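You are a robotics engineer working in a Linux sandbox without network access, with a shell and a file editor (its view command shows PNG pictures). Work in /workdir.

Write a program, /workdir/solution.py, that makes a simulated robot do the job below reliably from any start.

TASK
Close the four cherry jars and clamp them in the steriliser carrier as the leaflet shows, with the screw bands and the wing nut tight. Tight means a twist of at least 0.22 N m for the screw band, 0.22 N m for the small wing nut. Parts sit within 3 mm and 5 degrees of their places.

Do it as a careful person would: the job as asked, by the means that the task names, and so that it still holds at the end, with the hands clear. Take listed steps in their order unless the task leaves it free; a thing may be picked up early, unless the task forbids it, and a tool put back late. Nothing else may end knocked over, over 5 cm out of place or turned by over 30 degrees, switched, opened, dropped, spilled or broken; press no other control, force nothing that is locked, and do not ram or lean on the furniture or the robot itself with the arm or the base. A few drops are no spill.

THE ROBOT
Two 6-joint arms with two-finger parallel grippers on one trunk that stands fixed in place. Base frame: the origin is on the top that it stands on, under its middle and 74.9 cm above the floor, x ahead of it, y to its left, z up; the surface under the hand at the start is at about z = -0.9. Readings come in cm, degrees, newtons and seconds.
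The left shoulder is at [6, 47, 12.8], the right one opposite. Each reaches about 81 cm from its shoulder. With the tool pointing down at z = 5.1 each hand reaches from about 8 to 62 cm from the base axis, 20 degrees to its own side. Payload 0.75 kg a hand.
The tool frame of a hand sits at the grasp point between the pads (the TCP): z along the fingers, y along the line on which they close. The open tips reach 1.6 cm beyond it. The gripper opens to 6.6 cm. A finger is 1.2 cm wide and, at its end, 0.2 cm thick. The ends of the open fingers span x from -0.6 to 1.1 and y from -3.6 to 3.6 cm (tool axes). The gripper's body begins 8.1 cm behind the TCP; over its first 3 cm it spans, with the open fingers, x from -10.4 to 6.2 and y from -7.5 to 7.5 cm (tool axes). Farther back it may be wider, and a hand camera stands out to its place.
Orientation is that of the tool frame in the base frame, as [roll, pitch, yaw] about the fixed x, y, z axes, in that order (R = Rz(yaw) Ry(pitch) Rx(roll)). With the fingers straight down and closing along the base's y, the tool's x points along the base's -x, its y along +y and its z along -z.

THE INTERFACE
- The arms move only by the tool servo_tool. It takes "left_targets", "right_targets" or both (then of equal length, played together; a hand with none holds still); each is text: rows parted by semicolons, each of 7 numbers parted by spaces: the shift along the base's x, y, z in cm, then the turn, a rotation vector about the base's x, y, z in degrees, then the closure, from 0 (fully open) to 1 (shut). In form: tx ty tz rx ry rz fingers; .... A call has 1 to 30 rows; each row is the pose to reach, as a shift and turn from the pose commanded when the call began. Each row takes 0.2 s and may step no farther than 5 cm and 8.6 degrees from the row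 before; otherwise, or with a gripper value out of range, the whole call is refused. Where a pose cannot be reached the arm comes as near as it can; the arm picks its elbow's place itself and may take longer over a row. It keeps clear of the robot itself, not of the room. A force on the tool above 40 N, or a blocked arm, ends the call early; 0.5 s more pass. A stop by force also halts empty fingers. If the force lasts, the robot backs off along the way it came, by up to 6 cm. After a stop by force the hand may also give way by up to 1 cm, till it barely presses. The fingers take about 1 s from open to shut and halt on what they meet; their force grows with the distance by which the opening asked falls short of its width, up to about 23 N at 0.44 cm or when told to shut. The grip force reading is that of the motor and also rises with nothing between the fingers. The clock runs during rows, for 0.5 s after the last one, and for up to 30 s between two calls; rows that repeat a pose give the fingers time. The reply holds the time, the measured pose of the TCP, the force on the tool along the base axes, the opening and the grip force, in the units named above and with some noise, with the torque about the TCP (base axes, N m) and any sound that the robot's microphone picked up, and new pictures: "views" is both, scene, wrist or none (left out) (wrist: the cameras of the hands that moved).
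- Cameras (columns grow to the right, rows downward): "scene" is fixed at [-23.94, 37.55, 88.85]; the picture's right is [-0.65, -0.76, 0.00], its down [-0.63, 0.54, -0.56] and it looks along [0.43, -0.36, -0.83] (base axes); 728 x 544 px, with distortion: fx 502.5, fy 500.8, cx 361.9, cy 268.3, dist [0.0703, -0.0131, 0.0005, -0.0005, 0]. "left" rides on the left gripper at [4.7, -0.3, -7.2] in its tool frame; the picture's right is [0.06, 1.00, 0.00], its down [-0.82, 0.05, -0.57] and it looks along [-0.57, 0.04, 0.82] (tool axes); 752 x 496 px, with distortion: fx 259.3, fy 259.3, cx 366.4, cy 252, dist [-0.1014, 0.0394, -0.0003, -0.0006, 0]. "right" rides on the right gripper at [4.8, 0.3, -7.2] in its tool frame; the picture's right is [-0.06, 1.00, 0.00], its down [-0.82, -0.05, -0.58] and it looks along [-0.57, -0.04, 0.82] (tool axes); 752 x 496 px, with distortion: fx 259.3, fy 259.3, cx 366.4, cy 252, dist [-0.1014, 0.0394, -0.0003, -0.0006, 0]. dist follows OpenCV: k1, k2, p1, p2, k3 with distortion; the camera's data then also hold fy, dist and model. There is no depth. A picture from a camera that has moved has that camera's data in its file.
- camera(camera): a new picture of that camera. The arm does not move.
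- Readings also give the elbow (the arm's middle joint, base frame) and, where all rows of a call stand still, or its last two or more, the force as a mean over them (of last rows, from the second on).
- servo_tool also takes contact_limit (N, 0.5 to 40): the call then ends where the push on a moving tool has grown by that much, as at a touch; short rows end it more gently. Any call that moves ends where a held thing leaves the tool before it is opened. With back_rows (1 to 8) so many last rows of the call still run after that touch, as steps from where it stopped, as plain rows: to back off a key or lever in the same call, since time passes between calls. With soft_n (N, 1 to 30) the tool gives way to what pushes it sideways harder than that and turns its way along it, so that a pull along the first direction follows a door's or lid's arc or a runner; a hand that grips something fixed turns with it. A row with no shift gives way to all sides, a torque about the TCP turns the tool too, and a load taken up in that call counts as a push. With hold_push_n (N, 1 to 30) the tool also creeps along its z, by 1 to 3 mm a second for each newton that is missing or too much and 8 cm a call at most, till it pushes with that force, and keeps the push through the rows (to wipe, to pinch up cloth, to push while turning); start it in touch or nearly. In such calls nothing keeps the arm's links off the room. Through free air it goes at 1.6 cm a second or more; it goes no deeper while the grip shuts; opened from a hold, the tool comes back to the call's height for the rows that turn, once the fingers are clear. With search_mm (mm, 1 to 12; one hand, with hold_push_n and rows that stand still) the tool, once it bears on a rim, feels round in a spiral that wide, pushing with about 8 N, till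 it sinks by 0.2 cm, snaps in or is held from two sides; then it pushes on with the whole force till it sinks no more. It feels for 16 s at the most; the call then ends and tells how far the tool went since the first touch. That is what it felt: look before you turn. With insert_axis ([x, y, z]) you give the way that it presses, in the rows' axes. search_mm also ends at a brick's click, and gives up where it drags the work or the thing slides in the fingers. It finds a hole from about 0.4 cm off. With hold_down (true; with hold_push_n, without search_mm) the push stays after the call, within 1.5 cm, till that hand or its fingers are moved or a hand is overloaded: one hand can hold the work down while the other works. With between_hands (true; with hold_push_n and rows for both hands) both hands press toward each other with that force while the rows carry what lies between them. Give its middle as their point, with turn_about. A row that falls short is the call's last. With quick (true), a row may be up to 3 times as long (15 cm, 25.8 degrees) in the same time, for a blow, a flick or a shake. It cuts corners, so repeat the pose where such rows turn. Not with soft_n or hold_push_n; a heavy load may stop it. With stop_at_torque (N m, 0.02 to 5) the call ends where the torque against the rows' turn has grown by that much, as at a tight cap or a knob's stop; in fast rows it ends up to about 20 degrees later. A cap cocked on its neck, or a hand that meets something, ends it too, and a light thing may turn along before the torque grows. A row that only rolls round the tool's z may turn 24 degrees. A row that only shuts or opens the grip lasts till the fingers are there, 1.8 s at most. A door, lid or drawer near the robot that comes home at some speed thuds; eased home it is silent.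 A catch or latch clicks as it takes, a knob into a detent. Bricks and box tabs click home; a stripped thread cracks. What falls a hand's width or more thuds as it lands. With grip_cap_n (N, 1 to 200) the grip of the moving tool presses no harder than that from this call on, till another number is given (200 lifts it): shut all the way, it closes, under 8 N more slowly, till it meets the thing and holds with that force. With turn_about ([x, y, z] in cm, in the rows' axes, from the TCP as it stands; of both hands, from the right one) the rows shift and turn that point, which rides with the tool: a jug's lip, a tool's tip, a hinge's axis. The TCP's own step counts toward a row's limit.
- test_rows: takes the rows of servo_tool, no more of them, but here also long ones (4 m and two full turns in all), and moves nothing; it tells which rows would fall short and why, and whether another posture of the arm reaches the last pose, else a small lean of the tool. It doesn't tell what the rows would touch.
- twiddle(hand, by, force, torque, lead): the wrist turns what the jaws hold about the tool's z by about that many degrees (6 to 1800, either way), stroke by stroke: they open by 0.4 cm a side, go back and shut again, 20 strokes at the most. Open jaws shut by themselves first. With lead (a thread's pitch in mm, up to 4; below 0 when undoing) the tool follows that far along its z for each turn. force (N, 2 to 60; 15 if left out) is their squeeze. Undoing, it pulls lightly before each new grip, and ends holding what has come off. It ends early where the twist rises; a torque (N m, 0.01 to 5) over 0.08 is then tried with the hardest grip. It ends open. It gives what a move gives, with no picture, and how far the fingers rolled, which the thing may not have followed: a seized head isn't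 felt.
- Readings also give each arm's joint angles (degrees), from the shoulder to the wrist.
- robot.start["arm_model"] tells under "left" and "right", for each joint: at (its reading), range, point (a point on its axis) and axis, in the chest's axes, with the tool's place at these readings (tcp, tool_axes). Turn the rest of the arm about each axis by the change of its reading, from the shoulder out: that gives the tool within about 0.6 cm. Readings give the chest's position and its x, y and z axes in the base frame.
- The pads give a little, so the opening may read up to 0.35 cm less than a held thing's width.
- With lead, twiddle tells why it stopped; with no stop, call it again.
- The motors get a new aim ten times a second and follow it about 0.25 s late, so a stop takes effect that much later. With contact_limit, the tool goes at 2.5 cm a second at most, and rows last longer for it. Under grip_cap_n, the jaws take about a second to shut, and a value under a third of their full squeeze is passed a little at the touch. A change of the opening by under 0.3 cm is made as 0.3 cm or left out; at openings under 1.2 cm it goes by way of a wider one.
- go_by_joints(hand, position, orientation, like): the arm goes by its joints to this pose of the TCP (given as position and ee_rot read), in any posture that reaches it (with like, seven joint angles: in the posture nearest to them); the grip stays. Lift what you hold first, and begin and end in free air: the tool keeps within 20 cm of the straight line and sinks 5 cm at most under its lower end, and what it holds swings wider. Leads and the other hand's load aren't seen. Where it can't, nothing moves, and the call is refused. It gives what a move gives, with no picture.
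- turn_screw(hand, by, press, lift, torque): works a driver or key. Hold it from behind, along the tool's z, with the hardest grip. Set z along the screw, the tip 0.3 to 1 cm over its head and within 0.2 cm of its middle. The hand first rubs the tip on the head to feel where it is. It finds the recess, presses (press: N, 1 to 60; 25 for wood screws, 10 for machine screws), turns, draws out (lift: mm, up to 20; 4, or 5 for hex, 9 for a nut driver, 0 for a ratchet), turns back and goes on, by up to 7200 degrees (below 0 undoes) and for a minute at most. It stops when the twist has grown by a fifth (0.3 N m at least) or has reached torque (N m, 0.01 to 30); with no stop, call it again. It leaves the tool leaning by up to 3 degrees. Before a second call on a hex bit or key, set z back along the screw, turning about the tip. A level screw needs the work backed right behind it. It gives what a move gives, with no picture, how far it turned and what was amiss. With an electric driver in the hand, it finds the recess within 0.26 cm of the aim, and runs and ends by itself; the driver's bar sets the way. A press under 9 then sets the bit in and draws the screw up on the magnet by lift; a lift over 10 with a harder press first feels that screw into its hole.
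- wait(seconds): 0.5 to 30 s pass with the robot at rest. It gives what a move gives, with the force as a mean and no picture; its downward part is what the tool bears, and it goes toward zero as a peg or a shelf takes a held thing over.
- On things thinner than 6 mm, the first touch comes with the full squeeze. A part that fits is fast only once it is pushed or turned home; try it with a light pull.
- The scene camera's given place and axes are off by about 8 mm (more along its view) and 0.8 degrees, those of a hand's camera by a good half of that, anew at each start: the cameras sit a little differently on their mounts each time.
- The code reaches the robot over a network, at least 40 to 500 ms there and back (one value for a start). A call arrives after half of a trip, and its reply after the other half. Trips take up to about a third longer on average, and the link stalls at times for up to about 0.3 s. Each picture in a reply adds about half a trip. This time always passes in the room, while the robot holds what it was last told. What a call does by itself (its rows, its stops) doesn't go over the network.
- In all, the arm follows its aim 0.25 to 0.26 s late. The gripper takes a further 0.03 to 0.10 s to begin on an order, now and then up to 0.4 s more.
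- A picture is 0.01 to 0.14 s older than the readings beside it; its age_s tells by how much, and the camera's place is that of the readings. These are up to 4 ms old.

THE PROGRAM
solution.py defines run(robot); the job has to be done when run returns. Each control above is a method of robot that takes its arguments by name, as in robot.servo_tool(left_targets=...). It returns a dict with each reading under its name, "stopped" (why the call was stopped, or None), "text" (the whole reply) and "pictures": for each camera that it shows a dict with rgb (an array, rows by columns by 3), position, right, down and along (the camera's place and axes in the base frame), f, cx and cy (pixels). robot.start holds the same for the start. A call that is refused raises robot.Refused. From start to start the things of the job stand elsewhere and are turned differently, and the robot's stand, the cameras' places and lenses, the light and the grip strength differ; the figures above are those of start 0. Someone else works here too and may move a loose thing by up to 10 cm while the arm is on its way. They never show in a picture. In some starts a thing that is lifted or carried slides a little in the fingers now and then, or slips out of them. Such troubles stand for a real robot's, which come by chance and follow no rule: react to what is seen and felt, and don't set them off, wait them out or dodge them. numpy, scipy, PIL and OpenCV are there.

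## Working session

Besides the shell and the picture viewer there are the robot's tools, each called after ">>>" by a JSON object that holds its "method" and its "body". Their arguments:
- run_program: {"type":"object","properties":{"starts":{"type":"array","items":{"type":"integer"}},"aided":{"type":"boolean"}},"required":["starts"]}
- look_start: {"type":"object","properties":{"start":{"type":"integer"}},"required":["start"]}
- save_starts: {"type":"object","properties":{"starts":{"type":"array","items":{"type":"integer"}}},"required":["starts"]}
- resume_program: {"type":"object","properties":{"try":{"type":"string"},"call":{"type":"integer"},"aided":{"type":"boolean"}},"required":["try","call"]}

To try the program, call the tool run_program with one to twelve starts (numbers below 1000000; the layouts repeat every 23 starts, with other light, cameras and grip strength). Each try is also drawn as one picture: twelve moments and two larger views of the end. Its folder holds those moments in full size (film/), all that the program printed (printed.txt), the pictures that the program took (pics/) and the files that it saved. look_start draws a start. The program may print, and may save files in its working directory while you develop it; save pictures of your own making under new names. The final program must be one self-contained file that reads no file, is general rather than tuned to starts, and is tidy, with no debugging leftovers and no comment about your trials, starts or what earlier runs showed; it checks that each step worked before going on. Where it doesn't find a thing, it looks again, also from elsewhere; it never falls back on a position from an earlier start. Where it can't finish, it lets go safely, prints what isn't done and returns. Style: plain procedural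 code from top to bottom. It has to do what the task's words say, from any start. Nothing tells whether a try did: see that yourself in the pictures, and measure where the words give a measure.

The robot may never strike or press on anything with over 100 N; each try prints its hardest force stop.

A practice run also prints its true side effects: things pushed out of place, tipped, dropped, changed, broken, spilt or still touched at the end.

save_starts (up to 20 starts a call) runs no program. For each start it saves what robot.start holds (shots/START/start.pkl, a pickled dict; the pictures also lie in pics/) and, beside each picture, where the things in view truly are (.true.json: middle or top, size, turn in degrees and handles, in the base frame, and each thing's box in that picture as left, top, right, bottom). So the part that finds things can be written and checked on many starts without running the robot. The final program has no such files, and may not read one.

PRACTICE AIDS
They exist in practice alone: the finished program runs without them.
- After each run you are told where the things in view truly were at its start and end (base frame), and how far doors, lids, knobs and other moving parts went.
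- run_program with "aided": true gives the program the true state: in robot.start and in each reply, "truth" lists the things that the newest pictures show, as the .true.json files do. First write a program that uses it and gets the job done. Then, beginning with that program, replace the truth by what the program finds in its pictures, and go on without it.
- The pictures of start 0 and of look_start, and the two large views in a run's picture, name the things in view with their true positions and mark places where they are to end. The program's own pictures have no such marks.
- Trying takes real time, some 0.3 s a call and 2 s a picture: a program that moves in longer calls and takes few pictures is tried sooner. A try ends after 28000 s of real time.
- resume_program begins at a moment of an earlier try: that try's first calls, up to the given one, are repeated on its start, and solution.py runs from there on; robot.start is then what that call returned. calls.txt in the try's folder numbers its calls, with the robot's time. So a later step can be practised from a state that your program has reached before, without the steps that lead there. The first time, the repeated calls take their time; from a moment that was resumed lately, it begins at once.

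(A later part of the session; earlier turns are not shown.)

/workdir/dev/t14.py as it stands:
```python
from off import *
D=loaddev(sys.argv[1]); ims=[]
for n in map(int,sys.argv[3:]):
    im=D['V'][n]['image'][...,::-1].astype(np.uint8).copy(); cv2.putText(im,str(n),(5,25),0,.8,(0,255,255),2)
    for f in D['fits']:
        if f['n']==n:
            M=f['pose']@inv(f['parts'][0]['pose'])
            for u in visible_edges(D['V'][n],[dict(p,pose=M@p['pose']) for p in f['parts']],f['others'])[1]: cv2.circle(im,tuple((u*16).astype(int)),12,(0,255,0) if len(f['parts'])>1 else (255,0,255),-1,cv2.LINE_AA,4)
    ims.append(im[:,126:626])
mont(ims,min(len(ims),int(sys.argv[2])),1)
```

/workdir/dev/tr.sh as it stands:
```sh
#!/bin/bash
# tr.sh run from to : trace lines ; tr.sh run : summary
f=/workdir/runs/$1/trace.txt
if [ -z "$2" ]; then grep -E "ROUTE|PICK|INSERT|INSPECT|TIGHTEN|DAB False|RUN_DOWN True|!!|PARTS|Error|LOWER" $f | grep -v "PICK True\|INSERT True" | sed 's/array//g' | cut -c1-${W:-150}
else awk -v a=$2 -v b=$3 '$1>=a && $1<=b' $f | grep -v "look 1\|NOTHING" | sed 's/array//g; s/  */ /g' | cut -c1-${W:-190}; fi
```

>>> {"method": "run_program", "body": {"starts": [34,38,42,44,23,25,26,27,29,30,31,33], "aided": true}}

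```text
start 34: the program ran to its end; ended at 1492 s after 1039 calls; force stops 0; side effects: none; picture: runs/030_start34/film.png
truly, at the start (base frame, cm): small cherry jar middle [41.8, 42.4, 3.0], turned 74.0 degrees; glass stopper middle [49.8, -7.8, 0.4], turned 2.0 degrees; small cherry jar middle [26.6, 27.3, 3.0], turned 96.0 degrees; glass stopper middle [13.3, -27.5, 0.4], turned -100.0 degrees; small cherry jar middle [27.6, 19.0, 3.0], turned -94.0 degrees; glass stopper middle [43.1, 4.9, 0.4], turned 20.0 degrees; small cherry jar middle [16.4, 21.9, 3.0], turned -92.0 degrees; glass stopper middle [44.8, -30.3, 0.4], turned 136.0 degrees; hold-down cross middle [48.2, 20.5, 0.5], turned -1.0 degrees; screw band middle [36.7, -41.4, 0.2], turned 110.0 degrees; screw band middle [26.1, -16.7, 0.2], turned 12.0 degrees; screw band middle [37.6, -13.5, 0.2], turned 44.0 degrees; screw band middle [12.8, -4.9, 0.2], turned 64.0 degrees; small wing nut middle [17.5, 39.0, 0.3], turned -56.0 degrees; steriliser carrier middle [27.8, 2.7, 5.7], turned -88.0 degrees; leaflet middle [72.4, -6.0, 12.7], turned -80.0 degrees
truly, at the end (base frame, cm): small cherry jar middle [32.1, -1.4, 3.8], turned 166.0 degrees; glass stopper middle [23.3, 6.8, 7.7], turned 33.0 degrees; small cherry jar middle [23.7, -1.7, 3.8], turned 27.0 degrees; glass stopper middle [23.8, -1.8, 7.7], turned -123.0 degrees; small cherry jar middle [31.7, 7.1, 3.8], turned -81.0 degrees; glass stopper middle [31.8, 7.1, 7.7], turned -57.0 degrees; glass stopper middle [32.2, -1.4, 7.7], turned 149.0 degrees; hold-down cross middle [27.8, 2.8, 9.8], turned -42.0 degrees; screw band middle [23.7, -1.7, 7.3], turned -38.0 degrees; screw band middle [32.1, -1.4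, 7.3], turned 83.0 degrees; screw band middle [23.3, 6.8, 7.3], turned -112.0 degrees; screw band middle [31.7, 7.1, 7.3], turned 31.0 degrees; small wing nut middle [27.8, 2.7, 11.8], turned -41.0 degrees
Done: the jars are closed and clamped.

start 38: the program ran to its end; ended at 1526 s after 1020 calls; force stops 0; side effects: none; picture: runs/030_start38/film.png
truly, at the start (base frame, cm): small cherry jar middle [49.4, 2.2, 3.0], turned 7.0 degrees; glass stopper middle [46.0, -8.0, 0.3], turned -74.0 degrees; small cherry jar middle [12.3, 15.3, 3.0], turned -137.0 degrees; glass stopper middle [3.0, -30.2, 0.3], turned -132.0 degrees; small cherry jar middle [7.6, 31.3, 3.0], turned 164.0 degrees; glass stopper middle [51.4, -15.8, 0.3], turned -167.0 degrees; small cherry jar middle [20.4, 25.4, 3.0], turned -18.0 degrees; glass stopper middle [34.9, -21.3, 0.3], turned 119.0 degrees; hold-down cross middle [49.8, 18.6, 0.5], turned -120.0 degrees; screw band middle [24.5, -36.4, 0.2], turned -91.0 degrees; screw band middle [38.8, -36.5, 0.2], turned -14.0 degrees; screw band middle [20.9, -17.9, 0.2], turned 71.0 degrees; screw band middle [49.9, -23.8, 0.2], turned 78.0 degrees; small wing nut middle [35.5, 29.6, 0.3], turned -133.0 degrees; steriliser carrier middle [27.6, -2.6, 5.7], turned -91.0 degrees; leaflet middle [74.5, -5.5, 12.6], turned -92.0 degrees
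truly, at the end (base frame, cm): small cherry jar middle [31.6, -7.0, 3.8], turned 34.0 degrees; glass stopper middle [23.2, -6.7, 7.7], turned -64.0 degrees; small cherry jar middle [31.9, 1.4, 3.8], turned -89.0 degrees; glass stopper middle [23.4, 1.7, 7.7], turned -165.0 degrees; small cherry jar middle [23.3, -6.7, 3.8], turned -78.0 degrees; glass stopper middle [31.9, 1.4, 7.7], turned -164.0 degrees; small cherry jar middle [23.4, 1.8, 3.8], turned -35.0 degrees; glass stopper middle [31.6, -6.9, 7.7], turned 117.0 degrees; hold-down cross middle [27.5, -2.5, 9.8], turned -136.0 degrees; screw band middle [23.4, 1.8, 7.2], turned 126.0 degrees; screw band middle [31.9, 1.4, 7.2], turned 164.0 degrees; screw band middle [31.6, -7.0, 7.2], turned -163.0 degrees; screw band middle [23.3, -6.7, 7.2], turned -88.0 degrees; small wing nut middle [27.6, -2.5, 11.8], turned -165.0 degrees
Done: the jars are closed and clamped.

start 42: the program ran to its end; ended at 1923 s after 1058 calls; force stops 0; side effects: none; picture: runs/030_start42/film.png
truly, at the start (base frame, cm): small cherry jar middle [15.3, 7.7, 2.9], turned -74.0 degrees; glass stopper middle [51.4, 7.7, 0.3], turned 102.0 degrees; small cherry jar middle [14.9, 21.4, 2.9], turned 9.0 degrees; glass stopper middle [41.0, -25.0, 0.3], turned 1.0 degrees; small cherry jar middle [40.0, 16.3, 2.9], turned -87.0 degrees; glass stopper middle [29.4, -28.7, 0.3], turned -45.0 degrees; small cherry jar middle [31.9, 26.3, 2.9], turned -88.0 degrees; glass stopper middle [16.2, -20.6, 0.3], turned -87.0 degrees; hold-down cross middle [48.5, 32.1, 0.4], turned 66.0 degrees; screw band middle [38.8, -34.0, 0.2], turned 164.0 degrees; screw band middle [51.3, -5.4, 0.2], turned -146.0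 degrees; screw band middle [51.5, -24.8, 0.2], turned -44.0 degrees; screw band middle [37.1, -16.0, 0.2], turned 85.0 degrees; small wing nut middle [25.8, 14.4, 0.2], turned -73.0 degrees; steriliser carrier middle [32.3, -1.0, 5.6], turned -84.0 degrees; leaflet middle [70.8, -5.1, 12.6], turned -93.0 degrees
truly, at the end (base frame, cm): small cherry jar middle [36.8, -5.0, 3.7], turned -78.0 degrees; glass stopper middle [36.0, 3.5, 7.7], turned 19.0 degrees; small cherry jar middle [27.5, 2.7, 3.7], turned -4.0 degrees; glass stopper middle [28.4, -5.8, 7.7], turned -3.0 degrees; small cherry jar middle [36.0, 3.5, 3.7], turned -79.0 degrees; glass stopper middle [27.5, 2.8, 7.7], turned -28.0 degrees; small cherry jar middle [28.3, -5.8, 3.7], turned -44.0 degrees; glass stopper middle [36.7, -5.0, 7.7], turned -91.0 degrees; hold-down cross middle [32.1, -1.1, 9.7], turned -39.0 degrees; screw band middle [36.8, -5.0, 7.2], turned -53.0 degrees; screw band middle [36.0, 3.5, 7.2], turned -22.0 degrees; screw band middle [28.3, -5.8, 7.2], turned 102.0 degrees; screw band middle [27.5, 2.7, 7.2], turned 23.0 degrees; small wing nut middle [32.2, -1.1, 11.7], turned -167.0 degrees
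Done: the jars are closed and clamped.

start 44: the program ran to its end; ended at 1772 s after 1202 calls; force stops 0; side effects: none; picture: runs/030_start44/film.png
truly, at the start (base frame, cm): small cherry jar middle [17.7, 18.8, 3.2], turned -151.0 degrees; glass stopper middle [33.6, -43.7, 0.5], turned -45.0 degrees; small cherry jar middle [16.0, 29.4, 3.2], turned -134.0 degrees; glass stopper middle [27.6, -24.3, 0.5], turned 104.0 degrees; small cherry jar middle [33.0, 13.8, 3.2], turned 118.0 degrees; glass stopper middle [42.2, -31.7, 0.5], turned -125.0 degrees; small cherry jar middle [29.0, 23.5, 3.2], turned -110.0 degrees; glass stopper middle [52.2, -10.5, 0.5], turned -67.0 degrees; hold-down cross middle [48.9, 18.3, 0.7], turned -121.0 degrees; screw band middle [24.3, -40.9, 0.4], turned 122.0 degrees; screw band middle [10.3, -11.7, 0.4], turned -11.0 degrees; screw band middle [51.3, 0.5, 0.4], turned 62.0 degrees; screw band middle [6.7, -29.8, 0.4], turned -68.0 degrees; small wing nut middle [38.7, 38.7, 0.5], turned -68.0 degrees; steriliser carrier middle [28.7, -3.7, 5.8], turned -94.0 degrees
truly, at the end (base frame, cm): small cherry jar middle [24.6, 0.8, 4.0], turned 147.0 degrees; glass stopper middle [24.5, 0.8, 7.9], turned -21.0 degrees; small cherry jar middle [33.0, 0.1, 4.0], turned -105.0 degrees; glass stopper middle [24.0, -7.7, 7.9], turned 75.0 degrees; small cherry jar middle [32.5, -8.3, 4.0], turned -92.0 degrees; glass stopper middle [32.4, -8.3, 7.9], turned -109.0 degrees; small cherry jar middle [24.1, -7.7, 4.0], turned 149.0 degrees; glass stopper middle [33.0, 0.1, 7.9], turned -71.0 degrees; hold-down cross middle [28.5, -3.8, 10.0], turned -138.0 degrees; screw band middle [24.1, -7.7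, 7.4], turned -62.0 degrees; screw band middle [33.0, 0.1, 7.4], turned 106.0 degrees; screw band middle [24.6, 0.8, 7.4], turned 145.0 degrees; screw band middle [32.5, -8.3, 7.4], turned 84.0 degrees; small wing nut middle [28.6, -3.7, 12.0], turned 137.0 degrees
Done: the jars are closed and clamped.

start 23: the program ran to its end; ended at 1618 s after 879 calls; force stops 0; side effects: none; picture: runs/030_start23/film.png
truly, at the start (base frame, cm): small cherry jar middle [27.0, 24.0, 3.4], turned -29.0 degrees; glass stopper middle [9.7, 12.1, 0.8], turned 5.0 degrees; small cherry jar middle [41.2, 42.2, 3.4], turned 117.0 degrees; glass stopper middle [51.5, -11.2, 0.8], turned 162.0 degrees; small cherry jar middle [47.1, 30.8, 3.4], turned 66.0 degrees; glass stopper middle [36.0, -15.7, 0.8], turned -10.0 degrees; small cherry jar middle [6.6, 27.0, 3.4], turned -125.0 degrees; glass stopper middle [28.6, -17.4, 0.8], turned -96.0 degrees; hold-down cross middle [48.3, 14.6, 0.9], turned -48.0 degrees; screw band middle [24.1, -40.5, 0.6], turned -132.0 degrees; screw band middle [5.9, -17.0, 0.6], turned -101.0 degrees; screw band middle [49.7, -2.3, 0.6], turned 10.0 degrees; screw band middle [40.2, -28.8, 0.6], turned -85.0 degrees; small wing nut middle [20.8, 32.8, 0.7], turned 16.0 degrees; steriliser carrier middle [27.3, 3.9, 6.1], turned -87.0 degrees; leaflet middle [72.1, 3.6, 13.1], turned -85.0 degrees
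truly, at the end (base frame, cm): small cherry jar middle [31.7, -0.2, 4.2], turned -11.0 degrees; glass stopper middle [31.2, 8.3, 8.4], turned -8.0 degrees; small cherry jar middle [31.1, 8.2, 4.2], turned -14.0 degrees; glass stopper middle [22.7, 7.9, 8.2], turned -153.0 degrees; small cherry jar middle [23.3, -0.7, 4.2], turned -22.0 degrees; glass stopper middle [31.8, -0.2, 8.2], turned 7.0 degrees; small cherry jar middle [22.8, 7.9, 4.2], turned -124.0 degrees; hold-down cross middle [48.3, 14.6, 0.9], turned -48.0 degrees; screw band middle [31.7, -0.2, 7.7], turned 1.0 degrees; screw band middle [22.8, 7.9, 7.7], turned -126.0 degrees; small wing nut middle [20.8, 32.8, 0.7], turned 16.0 degrees
Not done, as a band could not be put in its place. Still to be fitted: 1 x band, 1 x cross, 1 x nut

start 25: the program ran to its end; ended at 1866 s after 1144 calls; force stops 0; side effects: none; picture: runs/030_start25/film.png
truly, at the start (base frame, cm): small cherry jar middle [10.0, 2.8, 2.8], turned 47.0 degrees; glass stopper middle [35.1, -32.0, 0.2], turned 61.0 degrees; small cherry jar middle [31.4, 42.1, 2.8], turned -173.0 degrees; glass stopper middle [3.2, -17.0, 0.2], turned -136.0 degrees; small cherry jar middle [48.8, 5.1, 2.8], turned 122.0 degrees; glass stopper middle [59.3, 7.7, 0.2], turned -61.0 degrees; small cherry jar middle [20.8, 21.0, 2.8], turned -24.0 degrees; glass stopper middle [53.4, -26.0, 0.2], turned 175.0 degrees; hold-down cross middle [53.8, 26.4, 0.3], turned 95.0 degrees; screw band middle [26.9, -21.7, 0.1], turned 75.0 degrees; screw band middle [16.0, -27.3, 0.1], turned -124.0 degrees; screw band middle [39.2, -10.6, 0.1], turned -157.0 degrees; screw band middle [43.5, -25.4, 0.1], turned 164.0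 degrees; small wing nut middle [38.7, 23.3, 0.1], turned 136.0 degrees; steriliser carrier middle [31.0, 5.1, 5.5], turned -87.0 degrees; leaflet middle [75.1, 17.7, 12.5], turned -85.0 degrees
truly, at the end (base frame, cm): small cherry jar middle [34.9, 9.6, 3.6], turned 85.0 degrees; glass stopper middle [26.4, 9.2, 7.6], turned 87.0 degrees; small cherry jar middle [27.0, 0.6, 3.6], turned 91.0 degrees; glass stopper middle [27.0, 0.6, 7.6], turned 157.0 degrees; small cherry jar middle [26.4, 9.1, 3.6], turned 60.0 degrees; glass stopper middle [34.9, 9.6, 7.6], turned -142.0 degrees; small cherry jar middle [35.4, 1.0, 3.6], turned -16.0 degrees; glass stopper middle [35.4, 1.1, 7.6], turned -177.0 degrees; hold-down cross middle [30.9, 5.2, 9.6], turned 48.0 degrees; screw band middle [27.0, 0.6, 7.1], turned -131.0 degrees; screw band middle [35.4, 1.0, 7.1], turned 44.0 degrees; screw band middle [26.4, 9.1, 7.1], turned 27.0 degrees; screw band middle [34.9, 9.6, 7.1], turned 136.0 degrees; small wing nut middle [30.9, 5.1, 11.6], turned -170.0 degrees
Done: the jars are closed and clamped.

start 26: the program ran to its end; ended at 1482 s after 897 calls; force stops 1, the hardest at 47 N; side effects: none; picture: runs/030_start26/film.png
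truly, at the start (base frame, cm): small cherry jar middle [25.1, 25.2, 3.3], turned -57.0 degrees; glass stopper middle [36.3, -32.9, 0.7], turned -170.0 degrees; small cherry jar middle [34.7, 26.1, 3.3], turned 125.0 degrees; glass stopper middle [10.8, -17.0, 0.7], turned -46.0 degrees; small cherry jar middle [46.8, -4.2, 3.3], turned 49.0 degrees; glass stopper middle [49.7, -13.7, 0.7], turned -113.0 degrees; small cherry jar middle [47.1, 30.7, 3.3], turned -61.0 degrees; glass stopper middle [30.9, -23.7, 0.7], turned -172.0 degrees; hold-down cross middle [52.8, 15.1, 0.8], turned 78.0 degrees; screw band middle [22.0, -23.1, 0.5], turned -170.0 degrees; screw band middle [13.2, -27.1, 0.5], turned -92.0 degrees; screw band middle [32.7, -13.5, 0.5], turned 70.0 degrees; screw band middle [50.3, -23.5, 0.5], turned -92.0 degrees; small wing nut middle [8.1, 30.4, 0.6], turned -126.0 degrees; steriliser carrier middle [30.1, 2.4, 6.0], turned -95.0 degrees
truly, at the end (base frame, cm): small cherry jar middle [26.3, 7.0, 4.1], turned -76.0 degrees; glass stopper middle [25.5, -1.5, 8.1], turned -164.0 degrees; small cherry jar middle [34.6, 6.3, 4.1], turned 149.0 degrees; glass stopper middle [34.6, 6.2, 8.1], turned -134.0 degrees; small cherry jar middle [34.0, -2.2, 4.1], turned 107.0 degrees; glass stopper middle [34.0, -2.2, 8.1], turned -98.0 degrees; small cherry jar middle [25.6, -1.5, 4.1], turned -175.0 degrees; glass stopper middle [26.3, 7.0, 8.3], turned -117.0 degrees; hold-down cross middle [52.8, 15.1, 0.8], turned 78.0 degrees; screw band middle [34.0, -2.2, 7.6], turned -88.0 degrees; screw band middle [25.6, -1.5, 7.6], turned 40.0 degrees; screw band middle [32.7, -13.5, 0.5], turned 70.0 degrees; screw band middle [50.3, -23.5, 0.5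], turned -92.0 degrees; small wing nut middle [8.1, 30.4, 0.6], turned -126.0 degrees
Not done, as a band could not be put in its place. Still to be fitted: 2 x band, 1 x cross, 1 x nut

start 27: the program ran to its end; ended at 1539 s after 1108 calls; force stops 0; side effects: none; picture: runs/030_start27/film.png
truly, at the start (base frame, cm): small cherry jar middle [9.9, 3.9, 2.6], turned 159.0 degrees; glass stopper middle [24.6, -11.4, 0.0], turned -69.0 degrees; small cherry jar middle [17.1, 36.2, 2.6], turned 165.0 degrees; glass stopper middle [11.4, -11.3, 0.0], turned -135.0 degrees; small cherry jar middle [21.8, 24.1, 2.6], turned -72.0 degrees; glass stopper middle [30.4, -33.5, 0.0], turned 113.0 degrees; small cherry jar middle [12.8, 22.4, 2.6], turned 148.0 degrees; glass stopper middle [54.7, -7.3, 0.0], turned 72.0 degrees; hold-down cross middle [39.3, 30.1, 0.1], turned 124.0 degrees; screw band middle [23.3, -21.2, -0.2], turned 83.0 degrees; screw band middle [43.6, -10.3, -0.2], turned 21.0 degrees; screw band middle [49.6, 4.3, -0.2], turned 162.0 degrees; screw band middle [33.6, -10.3, -0.2], turned -167.0 degrees; small wing nut middle [35.6, 43.3, -0.1], turned 179.0 degrees; steriliser carrier middle [29.1, 7.9, 5.3], turned -85.0 degrees; leaflet middle [71.8, 4.4, 12.3], turned -93.0 degrees
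truly, at the end (base frame, cm): small cherry jar middle [32.9, 12.7, 3.4], turned 86.0 degrees; glass stopper middle [33.0, 12.7, 7.4], turned -128.0 degrees; small cherry jar middle [33.4, 4.3, 3.4], turned -161.0 degrees; glass stopper middle [24.3, 11.9, 7.4], turned -169.0 degrees; small cherry jar middle [25.2, 3.4, 3.4], turned -113.0 degrees; glass stopper middle [25.2, 3.4, 7.4], turned 144.0 degrees; small cherry jar middle [24.4, 11.9, 3.4], turned 84.0 degrees; glass stopper middle [33.5, 4.3, 7.4], turned 82.0 degrees; hold-down cross middle [29.1, 8.0, 9.4], turned 48.0 degrees; screw band middle [25.2, 3.4, 6.9], turned -99.0 degrees; screw band middle [33.4, 4.3, 6.9], turned 179.0 degrees; screw band middle [24.4, 11.9, 6.9], turned -84.0 degrees; screw band middle [32.9, 12.7, 6.9], turned -82.0 degrees; small wing nut middle [29.0, 8.1, 11.4], turned -168.0 degrees; steriliser carrier middle [29.0, 8.1, 5.3], turned -85.0 degrees
Done: the jars are closed and clamped.

start 29: the program ran to its end; ended at 1747 s after 1080 calls; force stops 0; side effects: none; picture: runs/030_start29/film.png
truly, at the start (base frame, cm): small cherry jar middle [8.2, 7.9, 3.5], turned 7.0 degrees; glass stopper middle [8.4, -24.7, 0.8], turned 72.0 degrees; small cherry jar middle [23.9, 41.7, 3.5], turned -26.0 degrees; glass stopper middle [38.7, -30.8, 0.8], turned 35.0 degrees; small cherry jar middle [30.9, 29.5, 3.5], turned -175.0 degrees; glass stopper middle [44.7, -3.0, 0.8], turned -90.0 degrees; small cherry jar middle [9.1, 22.2, 3.5], turned -107.0 degrees; glass stopper middle [2.1, -14.2, 0.8], turned -12.0 degrees; hold-down cross middle [39.3, 44.4, 1.0], turned -22.0 degrees; screw band middle [48.2, -18.7, 0.7], turned 63.0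 degrees; screw band middle [20.2, -24.6, 0.7], turned -15.0 degrees; screw band middle [26.5, -14.5, 0.7], turned 71.0 degrees; screw band middle [47.5, 9.0, 0.7], turned -44.0 degrees; small wing nut middle [33.9, 21.7, 0.8], turned 23.0 degrees; steriliser carrier middle [29.7, 6.9, 6.1], turned -96.0 degrees; leaflet middle [70.3, 15.3, 13.1], turned -99.0 degrees
truly, at the end (base frame, cm): small cherry jar middle [34.5, 10.7, 4.2], turned -45.0 degrees; glass stopper middle [34.4, 10.7, 8.2], turned -149.0 degrees; small cherry jar middle [25.1, 3.1, 4.2], turned -145.0 degrees; glass stopper middle [25.1, 3.1, 8.2], turned 32.0 degrees; small cherry jar middle [26.0, 11.6, 4.2], turned 125.0 degrees; glass stopper middle [33.4, 2.4, 8.2], turned -87.0 degrees; small cherry jar middle [33.4, 2.4, 4.2], turned -73.0 degrees; glass stopper middle [26.0, 11.7, 8.2], turned -30.0 degrees; hold-down cross middle [29.7, 7.0, 10.2], turned -141.0 degrees; screw band middle [33.4, 2.4, 7.7], turned -73.0 degrees; screw band middle [25.1, 3.1, 7.7], turned 130.0 degrees; screw band middle [26.0, 11.6, 7.7], turned -130.0 degrees; screw band middle [34.5, 10.7, 7.7], turned 151.0 degrees; small wing nut middle [29.8, 6.9, 12.2], turned 145.0 degrees; steriliser carrier middle [29.8, 6.9, 6.1], turned -96.0 degrees
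Done: the jars are closed and clamped.

start 30: the program ran to its end; ended at 1587 s after 1105 calls; force stops 0; side effects: none; picture: runs/030_start30/film.png
truly, at the start (base frame, cm): small cherry jar middle [5.4, 25.6, 3.5], turned 50.0 degrees; glass stopper middle [9.2, 12.9, 0.9], turned -160.0 degrees; small cherry jar middle [18.6, 39.0, 3.5], turned -96.0 degrees; glass stopper middle [22.0, -24.7, 0.9], turned -29.0 degrees; small cherry jar middle [37.2, 21.9, 3.5], turned -71.0 degrees; glass stopper middle [52.4, -3.6, 0.9], turned 157.0 degrees; small cherry jar middle [43.2, 39.7, 3.5], turned -68.0 degrees; glass stopper middle [59.8, -12.2, 0.9], turned -161.0 degrees; hold-down cross middle [54.2, 26.5, 1.0], turned -171.0 degrees; screw band middle [54.9, -23.4, 0.7], turned -67.0 degrees; screw band middle [36.6, -30.7, 0.7], turned -125.0 degrees; screw band middle [32.6, -13.0, 0.7], turned -150.0 degrees; screw band middle [46.6, -14.1, 0.7], turned -79.0 degrees; small wing nut middle [25.0, 28.4, 0.8], turned 95.0 degrees; steriliser carrier middle [32.0, 6.3, 6.2], turned -83.0 degrees
truly, at the end (base frame, cm): small cherry jar middle [28.2, 1.6, 4.3], turned 25.0 degrees; glass stopper middle [35.8, 11.0, 8.3], turned 167.0 degrees; small cherry jar middle [35.7, 11.1, 4.3], turned 139.0 degrees; glass stopper middle [28.2, 1.6, 8.3], turned -63.0 degrees; small cherry jar middle [36.5, 2.6, 4.3], turned -72.0 degrees; glass stopper middle [36.5, 2.6, 8.3], turned 156.0 degrees; small cherry jar middle [27.2, 10.1, 4.3], turned -147.0 degrees; glass stopper middle [27.2, 10.2, 8.3], turned 149.0 degrees; hold-down cross middle [31.9, 6.4, 10.3], turned 141.0 degrees; screw band middle [27.2, 10.1, 7.8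], turned 75.0 degrees; screw band middle [36.5, 2.6, 7.8], turned 35.0 degrees; screw band middle [35.7, 11.1, 7.8], turned -10.0 degrees; screw band middle [28.2, 1.6, 7.8], turned 84.0 degrees; small wing nut middle [32.0, 6.3, 12.3], turned -169.0 degrees
Done: the jars are closed and clamped.

start 31: the program ran to its end; ended at 635 s after 368 calls; force stops 0; side effects: none; picture: runs/030_start31/film.png
truly, at the start (base frame, cm): small cherry jar middle [23.8, 46.0, 2.8], turned 85.0 degrees; glass stopper middle [9.0, -13.1, 0.1], turned 17.0 degrees; small cherry jar middle [24.6, 31.1, 2.8], turned 144.0 degrees; glass stopper middle [25.8, -24.0, 0.1], turned -58.0 degrees; small cherry jar middle [46.9, 0.6, 2.8], turned 56.0 degrees; glass stopper middle [35.8, -21.2, 0.1], turned 53.0 degrees; small cherry jar middle [17.9, 16.1, 2.8], turned -126.0 degrees; glass stopper middle [6.9, -22.2, 0.1], turned 71.0 degrees; hold-down cross middle [40.0, 26.4, 0.3], turned -56.0 degrees; screw band middle [33.6, -38.5, 0.0], turned -34.0 degrees; screw band middle [17.9, -33.3, 0.0], turned 53.0 degrees; screw band middle [23.7, -15.4, 0.0], turned 169.0 degrees; screw band middle [43.2, -10.9, 0.0], turned -153.0 degrees; small wing nut middle [4.6, 27.6, 0.1], turned -50.0 degrees; steriliser carrier middle [27.0, -0.7, 5.4], turned -93.0 degrees; leaflet middle [70.6, -6.1, 12.4], turned -100.0 degrees
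truly, at the end (base frame, cm): small cherry jar middle [15.1, 33.4, 2.0], turned 121.0 degrees; glass stopper middle [9.0, -13.1, 0.1], turned 17.0 degrees; small cherry jar middle [22.7, -4.8, 3.6], turned 96.0 degrees; glass stopper middle [25.8, -24.0, 0.1], turned -58.0 degrees; small cherry jar middle [31.4, 3.4, 3.6], turned -20.0 degrees; glass stopper middle [35.8, -21.2, 0.1], turned 53.0 degrees; small cherry jar middle [23.0, 3.8, 3.6], turned -128.0 degrees; glass stopper middle [6.9, -22.2, 0.1], turned 71.0 degrees; hold-down cross middle [40.0, 26.4, 0.3], turned -56.0 degrees; screw band middle [33.6, -38.5, 0.0], turned -34.0 degrees; screw band middle [17.9, -33.3, 0.0], turned 53.0 degrees; screw band middle [23.7, -15.4, 0.0], turned 169.0 degrees; screw band middle [43.2, -10.9, 0.0], turned -153.0 degrees; small wing nut middle [4.6, 27.6, 0.1], turned -50.0 degrees
Not done, as a jar could not be put in its place. Still to be fitted: 1 x jar, 4 x stopper, 4 x band, 1 x cross, 1 x nut

start 33: the program ran to its end; ended at 1524 s after 1063 calls; force stops 0; side effects: none; picture: runs/030_start33/film.png
truly, at the start (base frame, cm): small cherry jar middle [32.7, 17.1, 3.3], turned 91.0 degrees; glass stopper middle [41.1, -17.7, 0.6], turned -170.0 degrees; small cherry jar middle [19.1, 29.4, 3.3], turned 103.0 degrees; glass stopper middle [6.6, -30.7, 0.6], turned -145.0 degrees; small cherry jar middle [50.1, 3.9, 3.3], turned 58.0 degrees; glass stopper middle [47.6, -6.6, 0.6], turned 169.0 degrees; small cherry jar middle [22.1, 39.0, 3.3], turned 158.0 degrees; glass stopper middle [31.0, -13.3, 0.6], turned 109.0 degrees; hold-down cross middle [50.0, 22.8, 0.8], turned -150.0 degrees; screw band middle [20.8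, -29.0, 0.5], turned -142.0 degrees; screw band middle [52.9, -17.3, 0.5], turned -143.0 degrees; screw band middle [43.7, -28.5, 0.5], turned 26.0 degrees; screw band middle [31.6, -30.0, 0.5], turned -46.0 degrees; small wing nut middle [46.8, 43.5, 0.6], turned 152.0 degrees; steriliser carrier middle [32.9, 2.5, 5.9], turned -96.0 degrees
truly, at the end (base frame, cm): small cherry jar middle [28.2, -1.2, 4.1], turned 16.0 degrees; glass stopper middle [28.2, -1.2, 8.0], turned 174.0 degrees; small cherry jar middle [36.6, -2.2, 4.1], turned -94.0 degrees; glass stopper middle [37.6, 6.4, 8.0], turned -30.0 degrees; small cherry jar middle [37.6, 6.3, 4.1], turned -51.0 degrees; glass stopper middle [29.1, 7.2, 8.0], turned 153.0 degrees; small cherry jar middle [29.1, 7.2, 4.1], turned 82.0 degrees; glass stopper middle [36.6, -2.2, 8.0], turned 91.0 degrees; hold-down cross middle [33.0, 2.5, 10.0], turned 129.0 degrees; screw band middle [37.6, 6.3, 7.5], turned 179.0 degrees; screw band middle [29.1, 7.2, 7.5], turned 62.0 degrees; screw band middle [36.6, -2.2, 7.5], turned 96.0 degrees; screw band middle [28.2, -1.2, 7.5], turned 129.0 degrees; small wing nut middle [32.9, 2.5, 12.0], turned -167.0 degrees
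Done: the jars are closed and clamped.
```

```bash
cd /workdir; sed -i 's/\[:420\]/[:520]/' dev/sm.py; python3 dev/sm.py 030; grep -l "leant on\|blocked" runs/030_*/trace.txt
```

```text
030_start23 33 33 |Jl0|Jl0|Jl0|Jl0 nopick@116 survey|Jl0|Sr0|Sr0|Sl0|Sr8|Br0 35|Br0 37|Br8 unseen@546 survey|Br16 low0.52 d 35 survey survey survey survey survey survey survey
030_start25 28 28 |Jl0|Jl0|Jl8|Jl16|Sr0|Sr8|Sr16|Sl24|Br0 36|Br8 d 30 34|Br16 33 36 survey|Br24 35|Cl0|Nl0 41
030_start26 27 27 |Jl0|Jl0|Jl0|Jr8|Sr0 nopick@147 survey|Sr0|Sr0|Sr8|Sr16 survey survey|Br0 nopick@314 survey survey|Bl24 FORCE@363 nopick@363 survey|Br8 34 survey survey survey|Br0 35 survey survey survey survey survey survey survey
030_start27 33 32 |Jl0|Jl0|Jl8 nopick@112 survey|Jl8|Jl24|Sr0|Sl8|Sl16|Sr16|Br0 36|Br8 31 38|Bl16 34 37|Bl16 27 36|Cl0|Nl0 d 41
030_start29 28 29 |Jl0|Jl0|Jl0 nopick@106 survey|Jl0|Jl16 nopick@154 survey|Jl16|Sr0|Sr8|Sr24 d|Sr16|Br0 22 38|Bl0 35|Br8 36|Bl24 35|Cl0|Nl0 41
030_start30 28 29 |Jl0|Jl0|Jl0|Jl8|Sr0|Sl0|Sr16|Sr24 d d|Br0 34|Br8 29 32 35|Bl24 35|Br24 35|Cl0 low1.60|Nl0 41
030_start31 33 |Jl0 SLIP@60 survey|Jl0|Jl0|Jl16 survey|Jl8 nopick@184 survey|Jl8 nopick@215 survey|Jl16 nopick@246 survey|Jl8 nopick@277 survey|Jl16 nopick@308 survey|Jl24 nopick@339 survey
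030_start33 28 28 |Jl0|Jl0|Jl8|Jl16|Sr0|Sr0|Sr16|Sr24|Br0 35|Br0 24 27 35|Br16 25 40|Br24 36|Cl0 low1.62|Nl0 41
030_start34 26 26 |Jl0|Jl0|Jl0|Jl0|Sr0|Sr0|Sl0|Sr8|Br0 34|Br0 34 33|Br8 37|Bl0 32 33|Cl0|NRELAY|Nl0 41
030_start38 23 23 |Jl0|Jl0|Jl8|Jr24|Sr0|Sr0|Sr0|Sr0|Br0 36|Br0 34|Br0 34|Br0 32 36|Cl0|Nl0 42
030_start42 33 34 |Jl0|Jl0|Jr0|Jl8|Sr0|Sr0|Sr0|Sl8|Br0 35|Br0 35|Br0 35|Br16 35|Cl0|Nl0 d d 43
030_start44 33 34 |Jl0|Jl0|Jl8|Jr32 nopick@118 survey|Jl16|Sr0|Sr0 nopick@200 survey|Sr0|Sr0|Sr8|Br0 32 35|Br0 37|Br0 38|Bl24 26 23 35|Cl8 low1.71|NRELAY|Nr0 40
```

```bash
cd /workdir && W=170 dev/tr.sh 030_start31 55 63; echo; grep PARTS runs/030_start26/trace.txt | sed "s/'//g" | cut -c1-330 | head -5; W=170 dev/tr.sh 030_start26 360 364; echo;  W=150 dev/tr.sh 030_start23 528 546 | grep -v assembly
```

```text
55 t122 . l pick>close_in>settle 4 [23.32 46.4 5.9 ] tl [-0.1 0.2] q5 1.1 F [0.6, -1.3, 1.7] Tz 0.02 w 6.61 0.2 
56 t122 fit pick>close_in jar [23.11 46.34 -0.82] yaw -0 d [-0.02 -0. 0.05 -0.04 0.05 -0.01] share 0.88 TRUE [23.8, 46.0] -0.8 yaw 85.0 tilt 0
57 t124 . l pick>close_in>shut 1 [23.3 46.37 5.9 ] tl [-0.1 0. ] q5 1.2 F [3.6, 0.3, -0.2] Tz -0.05 w 5.49 32.8 
58 t125 . l pick>close_in>shut 2 [23.3 46.37 5.9 ] tl [-0.1 0. ] q5 1.2 F [3.2, 0.6, 0.9] Tz -0.03 w 5.49 32.8 
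59 t126 . l pick>rise 3 [22.95 46.39 7.88] tl [-0.4 -0.2] q5 1.6 F [0.5, -1.1, -6.1] Tz 0.04 w 5.49 33.0 
59 t126 PICK True
60 t129 . l travel 18 [31.88 21.44 23.83] tl [-0.3 0.1] q5 -1.5 F [1.5, -1.2, 0.5] Tz -0.01 w 0.0 25.9 stopped in row 10 (left hand): the held thing left the tool; the co
60 t129 !! travel stopped in row 10 (left hand): the held thing left the tool; the commanded pose is now the measured one {'heard': 'thud'}
61 t130 . l set_down>let_go 1 [31.88 21.44 23.83] tl [-0.3 0.1] q5 -1.5 F [0.1, -0.4, -0.3] Tz 0.01 w 0.0 26.5 
62 t132 . l set_down>let_go 2 [31.84 21.53 23.84] tl [-0.5 0.3] q5 -1.5 F [-1.7, 1.5, -0.4] Tz -0.01 w 6.61 0.0 
63 t134 . l make_room>park>travel 6 [28.07 41.89 29.03] tl [0.4 0. ] q5 40.0 F [2.8, -1.9, 3.3] Tz 0.05 w 6.61 0.0 

50 t94 PARTS cpu 11.3 [(leaflet, 66.6, -2.2), (stopper, 31.0, -23.8), (stopper, 36.4, -33.0), (stopper, 49.8, -13.8), (stopper, 11.0, -17.2), (cross, 53.0, 15.0), (jar, 25.4, 25.2), (jar, 34.8, 26.0), (jar, 47.0, 30.6), (jar, 46.0, -4.4), (band, 13.4, -27.2), (nut, 8.2, 30.4)]
171 t302 PARTS cpu 8.4 [(leaflet, 66.6, -2.0), (stopper, 31.2, -23.8), (stopper, 36.4, -33.2), (stopper, 49.8, -13.8), (stopper, 4.2, -10.8), (cross, 53.0, 14.8), (nut, 8.4, 30.4)]
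288 t494 PARTS cpu 9.0 [(leaflet, 66.8, -1.8), (cross, 53.0, 15.0), (nut, 8.4, 30.0)]
312 t539 PARTS cpu 9.0 [(leaflet, 66.8, -2.0), (cross, 53.0, 15.0), (band, 13.4, -27.2), (band, 22.2, -23.2), (nut, 8.4, 30.2)]
338 t589 PARTS cpu 8.7 [(leaflet, 66.6, -2.0), (cross, 53.0, 15.0), (nut, 8.4, 30.4)]
361 t634 . l survey>scan>travel 6 [28.16 42.13 31.09] tl [ 1.2 -0.1] q5 90.7 F [2.9, -1.8, 3.2] Tz 0.07 w 6.6 0.0 
362 t635 PARTS cpu 9.0 [('leaflet', 66.8, -1.8), ('cross', 53.0, 15.0), ('band', 14.4, 57.4), ('nut', 8.4, 30.2)]
362 t635 ROUTE band [14.4 57.4] merit 2.02 cpu 2.2 left to [26.46 6.82] lean 24 [0.2 0.52 0.42 0.13 0.07 0.25]
363 t651 . l pick>travel 23 [21.74 59.72 18.53] tl [-11.7 -16.4] q5 12.6 F [-0.9, -1.8, 1.1] Tz -0.02 w 6.6 0.1 stopped in row 22 (left hand): the force on the tool passe
363 t651 !! pick>travel stopped in row 22 (left hand): the force on the tool passed its limit at 47 N (the readings are from after the stop); the commanded pose is now th
363 t651 PICK False
364 t655 . l make_room>park>travel 12 [27.89 42.08 27.94] tl [-1. 0.5] q5 40.4 F [-0.8, 0.5, -2.6] Tz 0.06 w 6.6 0.2 

528 t946 . r insert>dab>settle 3 [22.22 8.15 11.57] tl [-2.8 6.1] q5 -36.5 F [-0.8, -3.7, -3.2] Tz 0.06 w 5.72 33.3 
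529 t947 . r insert>dab>settle 2 [22.42 8.31 11.49] tl [-2.2 6.6] q5 -36.7 F [1.0, 2.5, -0.3] Tz -0.04 w 5.72 33.1 
530 t948 . r insert>dab>settle 2 [22.53 8.03 11.25] tl [-2. 5.8] q5 -36.7 F [3.9, 8.5, 1.8] Tz 0.08 w 5.72 33.0 
531 t950 . r insert>dab>settle 2 [22.24 8.04 11.43] tl [-2.7 6. ] q5 -36.5 F [2.0, 10.7, -0.3] Tz 0.09 w 5.72 33.6 
532 t951 . r insert>dab>settle 2 [22.31 8.26 11.4 ] tl [-2.4 6.6] q5 -36.5 F [2.8, 8.1, 0.0] Tz -0.02 w 5.72 32.5 
533 t953 . r insert>dab 5 [22.41 7.91 10.65] tl [-2. 6.5] q5 -36.7 F [0.1, 1.2, 0.9] Tz -0.08 w 5.72 33.3 
533 t953 DAB True
534 t955 . r insert>lower 5 [22.43 7.86 10.5 ] tl [-1.8 7.2] q5 -36.7 F [2.2, 7.6, 8.4] Tz 0.0 w 5.72 32.6 
535 t956 . r insert>lower 4 [22.4 7.66 10.23] tl [-2. 6.7] q5 -37.0 F [0.6, 1.5, 6.2] Tz 0.01 w 5.69 32.5 
536 t958 . r insert>lower 4 [22.39 7.64 10.2 ] tl [-1.9 6.6] q5 -37.0 F [1.8, 5.9, 5.0] Tz 0.01 w 5.69 32.9 
537 t960 . r insert>lower 4 [22.44 7.47 9.88] tl [-2. 6.4] q5 -37.1 F [1.7, 1.1, 5.7] Tz 0.02 w 5.69 33.0 
538 t962 . r insert>lower 4 [22.43 7.37 9.67] tl [-2. 6.2] q5 -37.0 F [3.1, 8.1, 8.1] Tz -0.03 w 5.69 32.2 
538 t962 LOWER -0.30
538 t962 INSERT True
539 t963 . r let_go 1 [22.42 7.37 9.66] tl [-2. 6.2] q5 -37.0 F [2.3, 7.2, 2.5] Tz -0.03 w 5.69 32.8 
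540 t964 . r let_go 2 [22.4 7.34 9.66] tl [-1.9 6.1] q5 -36.9 F [3.0, 9.0, 1.2] Tz -0.03 w 6.59 0.1 
541 t966 . r rise 4 [22.34 7.14 12.63] tl [-2.2 5.6] q5 -36.5 F [-2.6, -7.5, -2.5] Tz 0.08 w 6.59 0.0 
542 t967 fit inspect band [22.38 8.19 7.34] yaw 109 d [ 0.03 0.18 0.01 -0.1 0.1 -0.01] share 0.32 TRUE [23.0, 6.7] 5.1 yaw -7.0 tilt 41
543 t969 . r inspect>rise 3 [22.35 7.17 15.13] tl [-1.9 6.1] q5 -36.4 F [-3.7, -12.7, -3.1] Tz 0.03 w 6.59 0.0 
544 t970 fit inspect band [22.73 7.95 6.94] yaw 109 d [ 0.41 0. -0.42 0.05 -0.35 -0.01] share 0.28 TRUE [23.0, 6.7] 5.1 yaw -7.0 tilt 41
545 t972 . r inspect>rise 3 [22.38 7.14 17.15] tl [-1.9 6.2] q5 -36.0 F [-3.5, -12.4, -3.9] Tz 0.06 w 6.59 0.1 
546 t973 fit inspect band [22.23 8.24 7.38] yaw 109 d [-0.12 0.26 0.01 0.14 0.18 0.02] share 0.37 TRUE [23.0, 6.7] 5.1 yaw -7.0 tilt 41
546 t973 INSPECT band None
```

View /workdir/runs/030_start31/film.png

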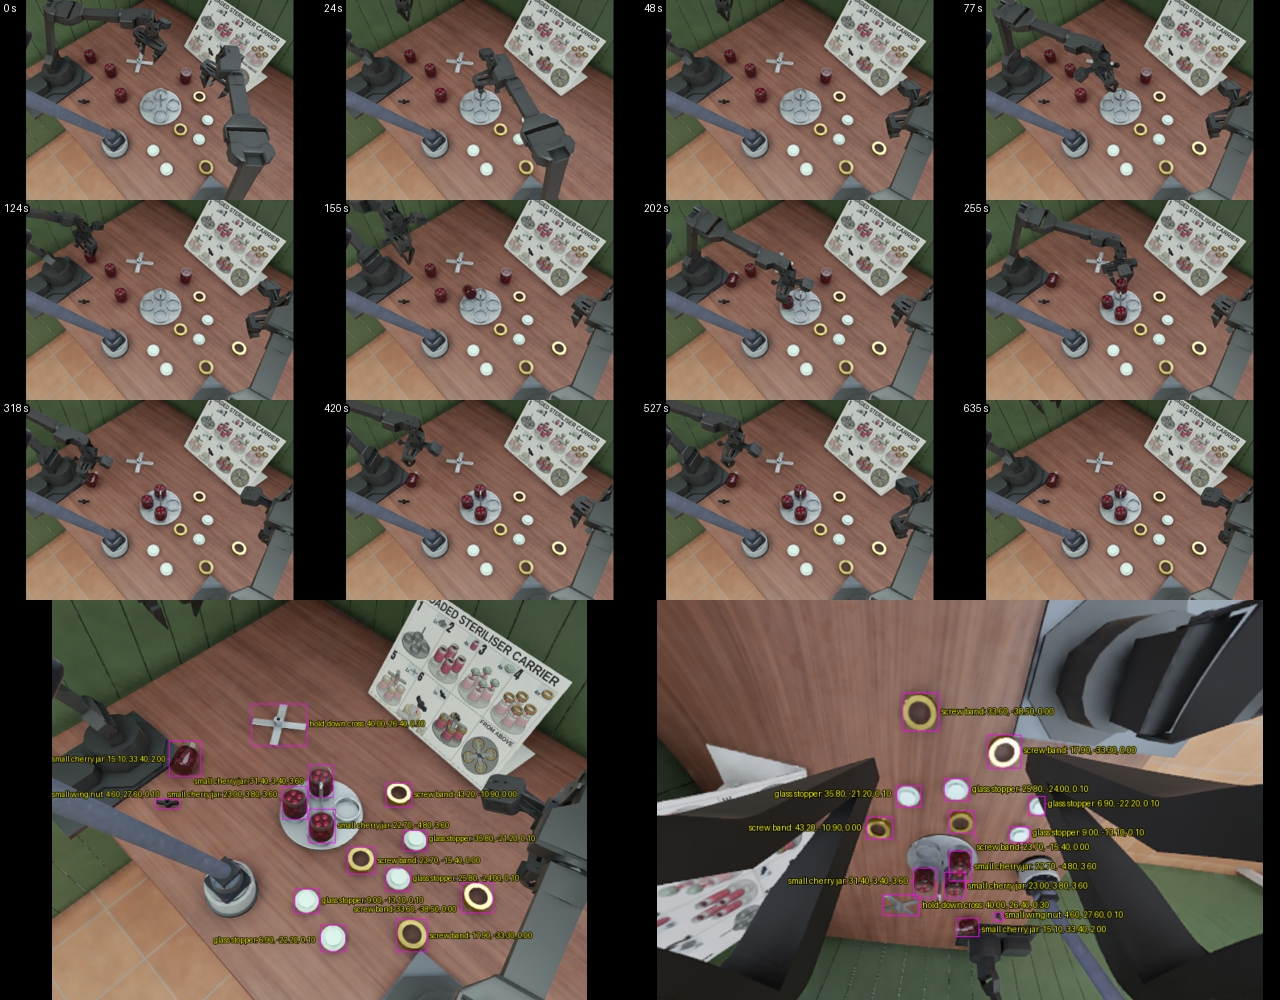

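```bash
cd /workdir && W=170 dev/tr.sh 030_start23 510 528 | grep -v "close_in>settle"; cd dev; python3 t14.py 030_start23 3 $(grep "fit insert>in_hand band" ../runs/030_start23/trace.txt | awk '$1>510 && $1<530{print $1}' | uniq | tail -1) 542 546
```

```text
510 t912 . r screw_home>let_go 2 [30.85 0.01 8.64] tl [0.2 0. ] q5 -110.2 F [2.0, 3.5, 0.5] Tz -0.01 w 6.59 0.0 
511 t914 . r screw_home>settle 2 [31.23 -0.11 9.13] tl [0.2 0.1] q5 -110.6 F [-4.9, -8.5, -2.4] Tz -0.07 w 6.59 0.0 
511 t914 ROUTE band [ 40. -28.4] merit 2.51 cpu 1.3 right to [22.43 7.92] lean 8 [0.23 0.67 0.5 0.08 0.16 0.17]
512 t920 . r pick>travel 20 [ 38.91 -29.04 15.32] tl [6. 3.4] q5 -2.5 F [3.5, 1.2, 1.5] Tz 0.09 w 6.59 0.0 
513 t921 fit pick>close_in band [ 40.02 -28.44 -0.49] yaw 30 d [ 0.02 -0.04 -0.22 -0. 0.01 0. ] share 0.94 TRUE [40.2, -28.8] -0.2 yaw -85.0 tilt 0
514 t923 . r pick>close_in 5 [ 40.12 -28.52 5.44] tl [7.3 4.2] q5 -2.2 F [0.9, 0.9, 2.5] Tz -0.02 w 6.59 0.1 
515 t924 fit pick>close_in band [ 40.07 -28.42 -0.46] yaw 30 d [ 0.04 0.02 0.04 0. -0.01 -0.01] share 0.80 TRUE [40.2, -28.8] -0.2 yaw -85.0 tilt 0
518 t928 fit pick>close_in band [ 40.06 -28.39 -0.38] yaw 30 d [-0. 0.03 0.08 -0. -0. -0.01] share 0.73 TRUE [40.2, -28.8] -0.2 yaw -85.0 tilt 0
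521 t933 . r pick>close_in>shut 1 [ 40.22 -28.23 2.14] tl [6.9 4.3] q5 -2.4 F [1.9, 1.1, 2.1] Tz 0.06 w 5.72 33.2 
522 t934 . r pick>close_in>shut 2 [ 40.22 -28.23 2.14] tl [6.9 4.3] q5 -2.4 F [2.3, 1.6, 1.0] Tz -0.02 w 5.72 33.2 
523 t936 . r pick>rise 4 [ 40.21 -28.26 4.15] tl [6.8 4.1] q5 -2.1 F [-0.8, -1.3, -3.6] Tz 0.09 w 5.72 32.6 
524 t937 fit pick>upside_down band [ 40.02 -28.33 1.63] yaw 30 d [-0.09 -0.02 -0.06 -0.24 -0.04 0. ] share 0.61 TRUE [40.2, -28.7] 1.8 yaw -86.0 tilt 0
524 t937 fit pick>upside_down band [ 40.04 -28.3 3.21] yaw 30 d [-0.07 0.02 -0.14 0.3 0.11 -0. ] share 0.42 TRUE [40.2, -28.7] 1.8 yaw -86.0 tilt 0
524 t937 PICK True
525 t941 . r travel 14 [22.59 8.1 13.06] tl [-1.9 8.6] q5 -36.7 F [1.2, 2.3, 2.1] Tz -0.02 w 5.72 33.1 
526 t942 fit insert>in_hand band [22.64 7.84 10.62] yaw 109 d [-0.02 -0.19 0.01 -1.32 -0.92 1.36] share 0.57 TRUE [23.1, 7.6] 10.7 yaw -8.0 tilt 2
526 t942 fit insert>in_hand band [22.63 8.04 10.44] yaw 109 d [-0.03 0. 0.23 0.78 -0.01 0.67] share 0.65 TRUE [23.1, 7.6] 10.7 yaw -8.0 tilt 2
526 t942 fit insert>in_hand band [22.69 7.95 9.77] yaw 107 d [ 0.03 -0.09 -0.04 -2.22 -0.58 -0.44] share 0.31 TRUE [23.1, 7.6] 10.7 yaw -8.0 tilt 2
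526 t942 fit insert>find_assembly carrier [26.87 4.07 -0.24] yaw 4 d [-0.01 0.08 0.04 -0.01 -0.03 0. ] share 0.62 TRUE [27.3, 3.8] -0.2 yaw -87.0 tilt 0
527 t944 . r insert>dab>settle 3 [22.41 8.06 10.98] tl [-2.8 6. ] q5 -36.8 F [-3.4, -9.2, -2.0] Tz 0.04 w 5.72 33.1 
528 t946 . r insert>dab>settle 3 [22.22 8.15 11.57] tl [-2.8 6.1] q5 -36.5 F [-0.8, -3.7, -3.2] Tz 0.06 w 5.72 33.3 
```

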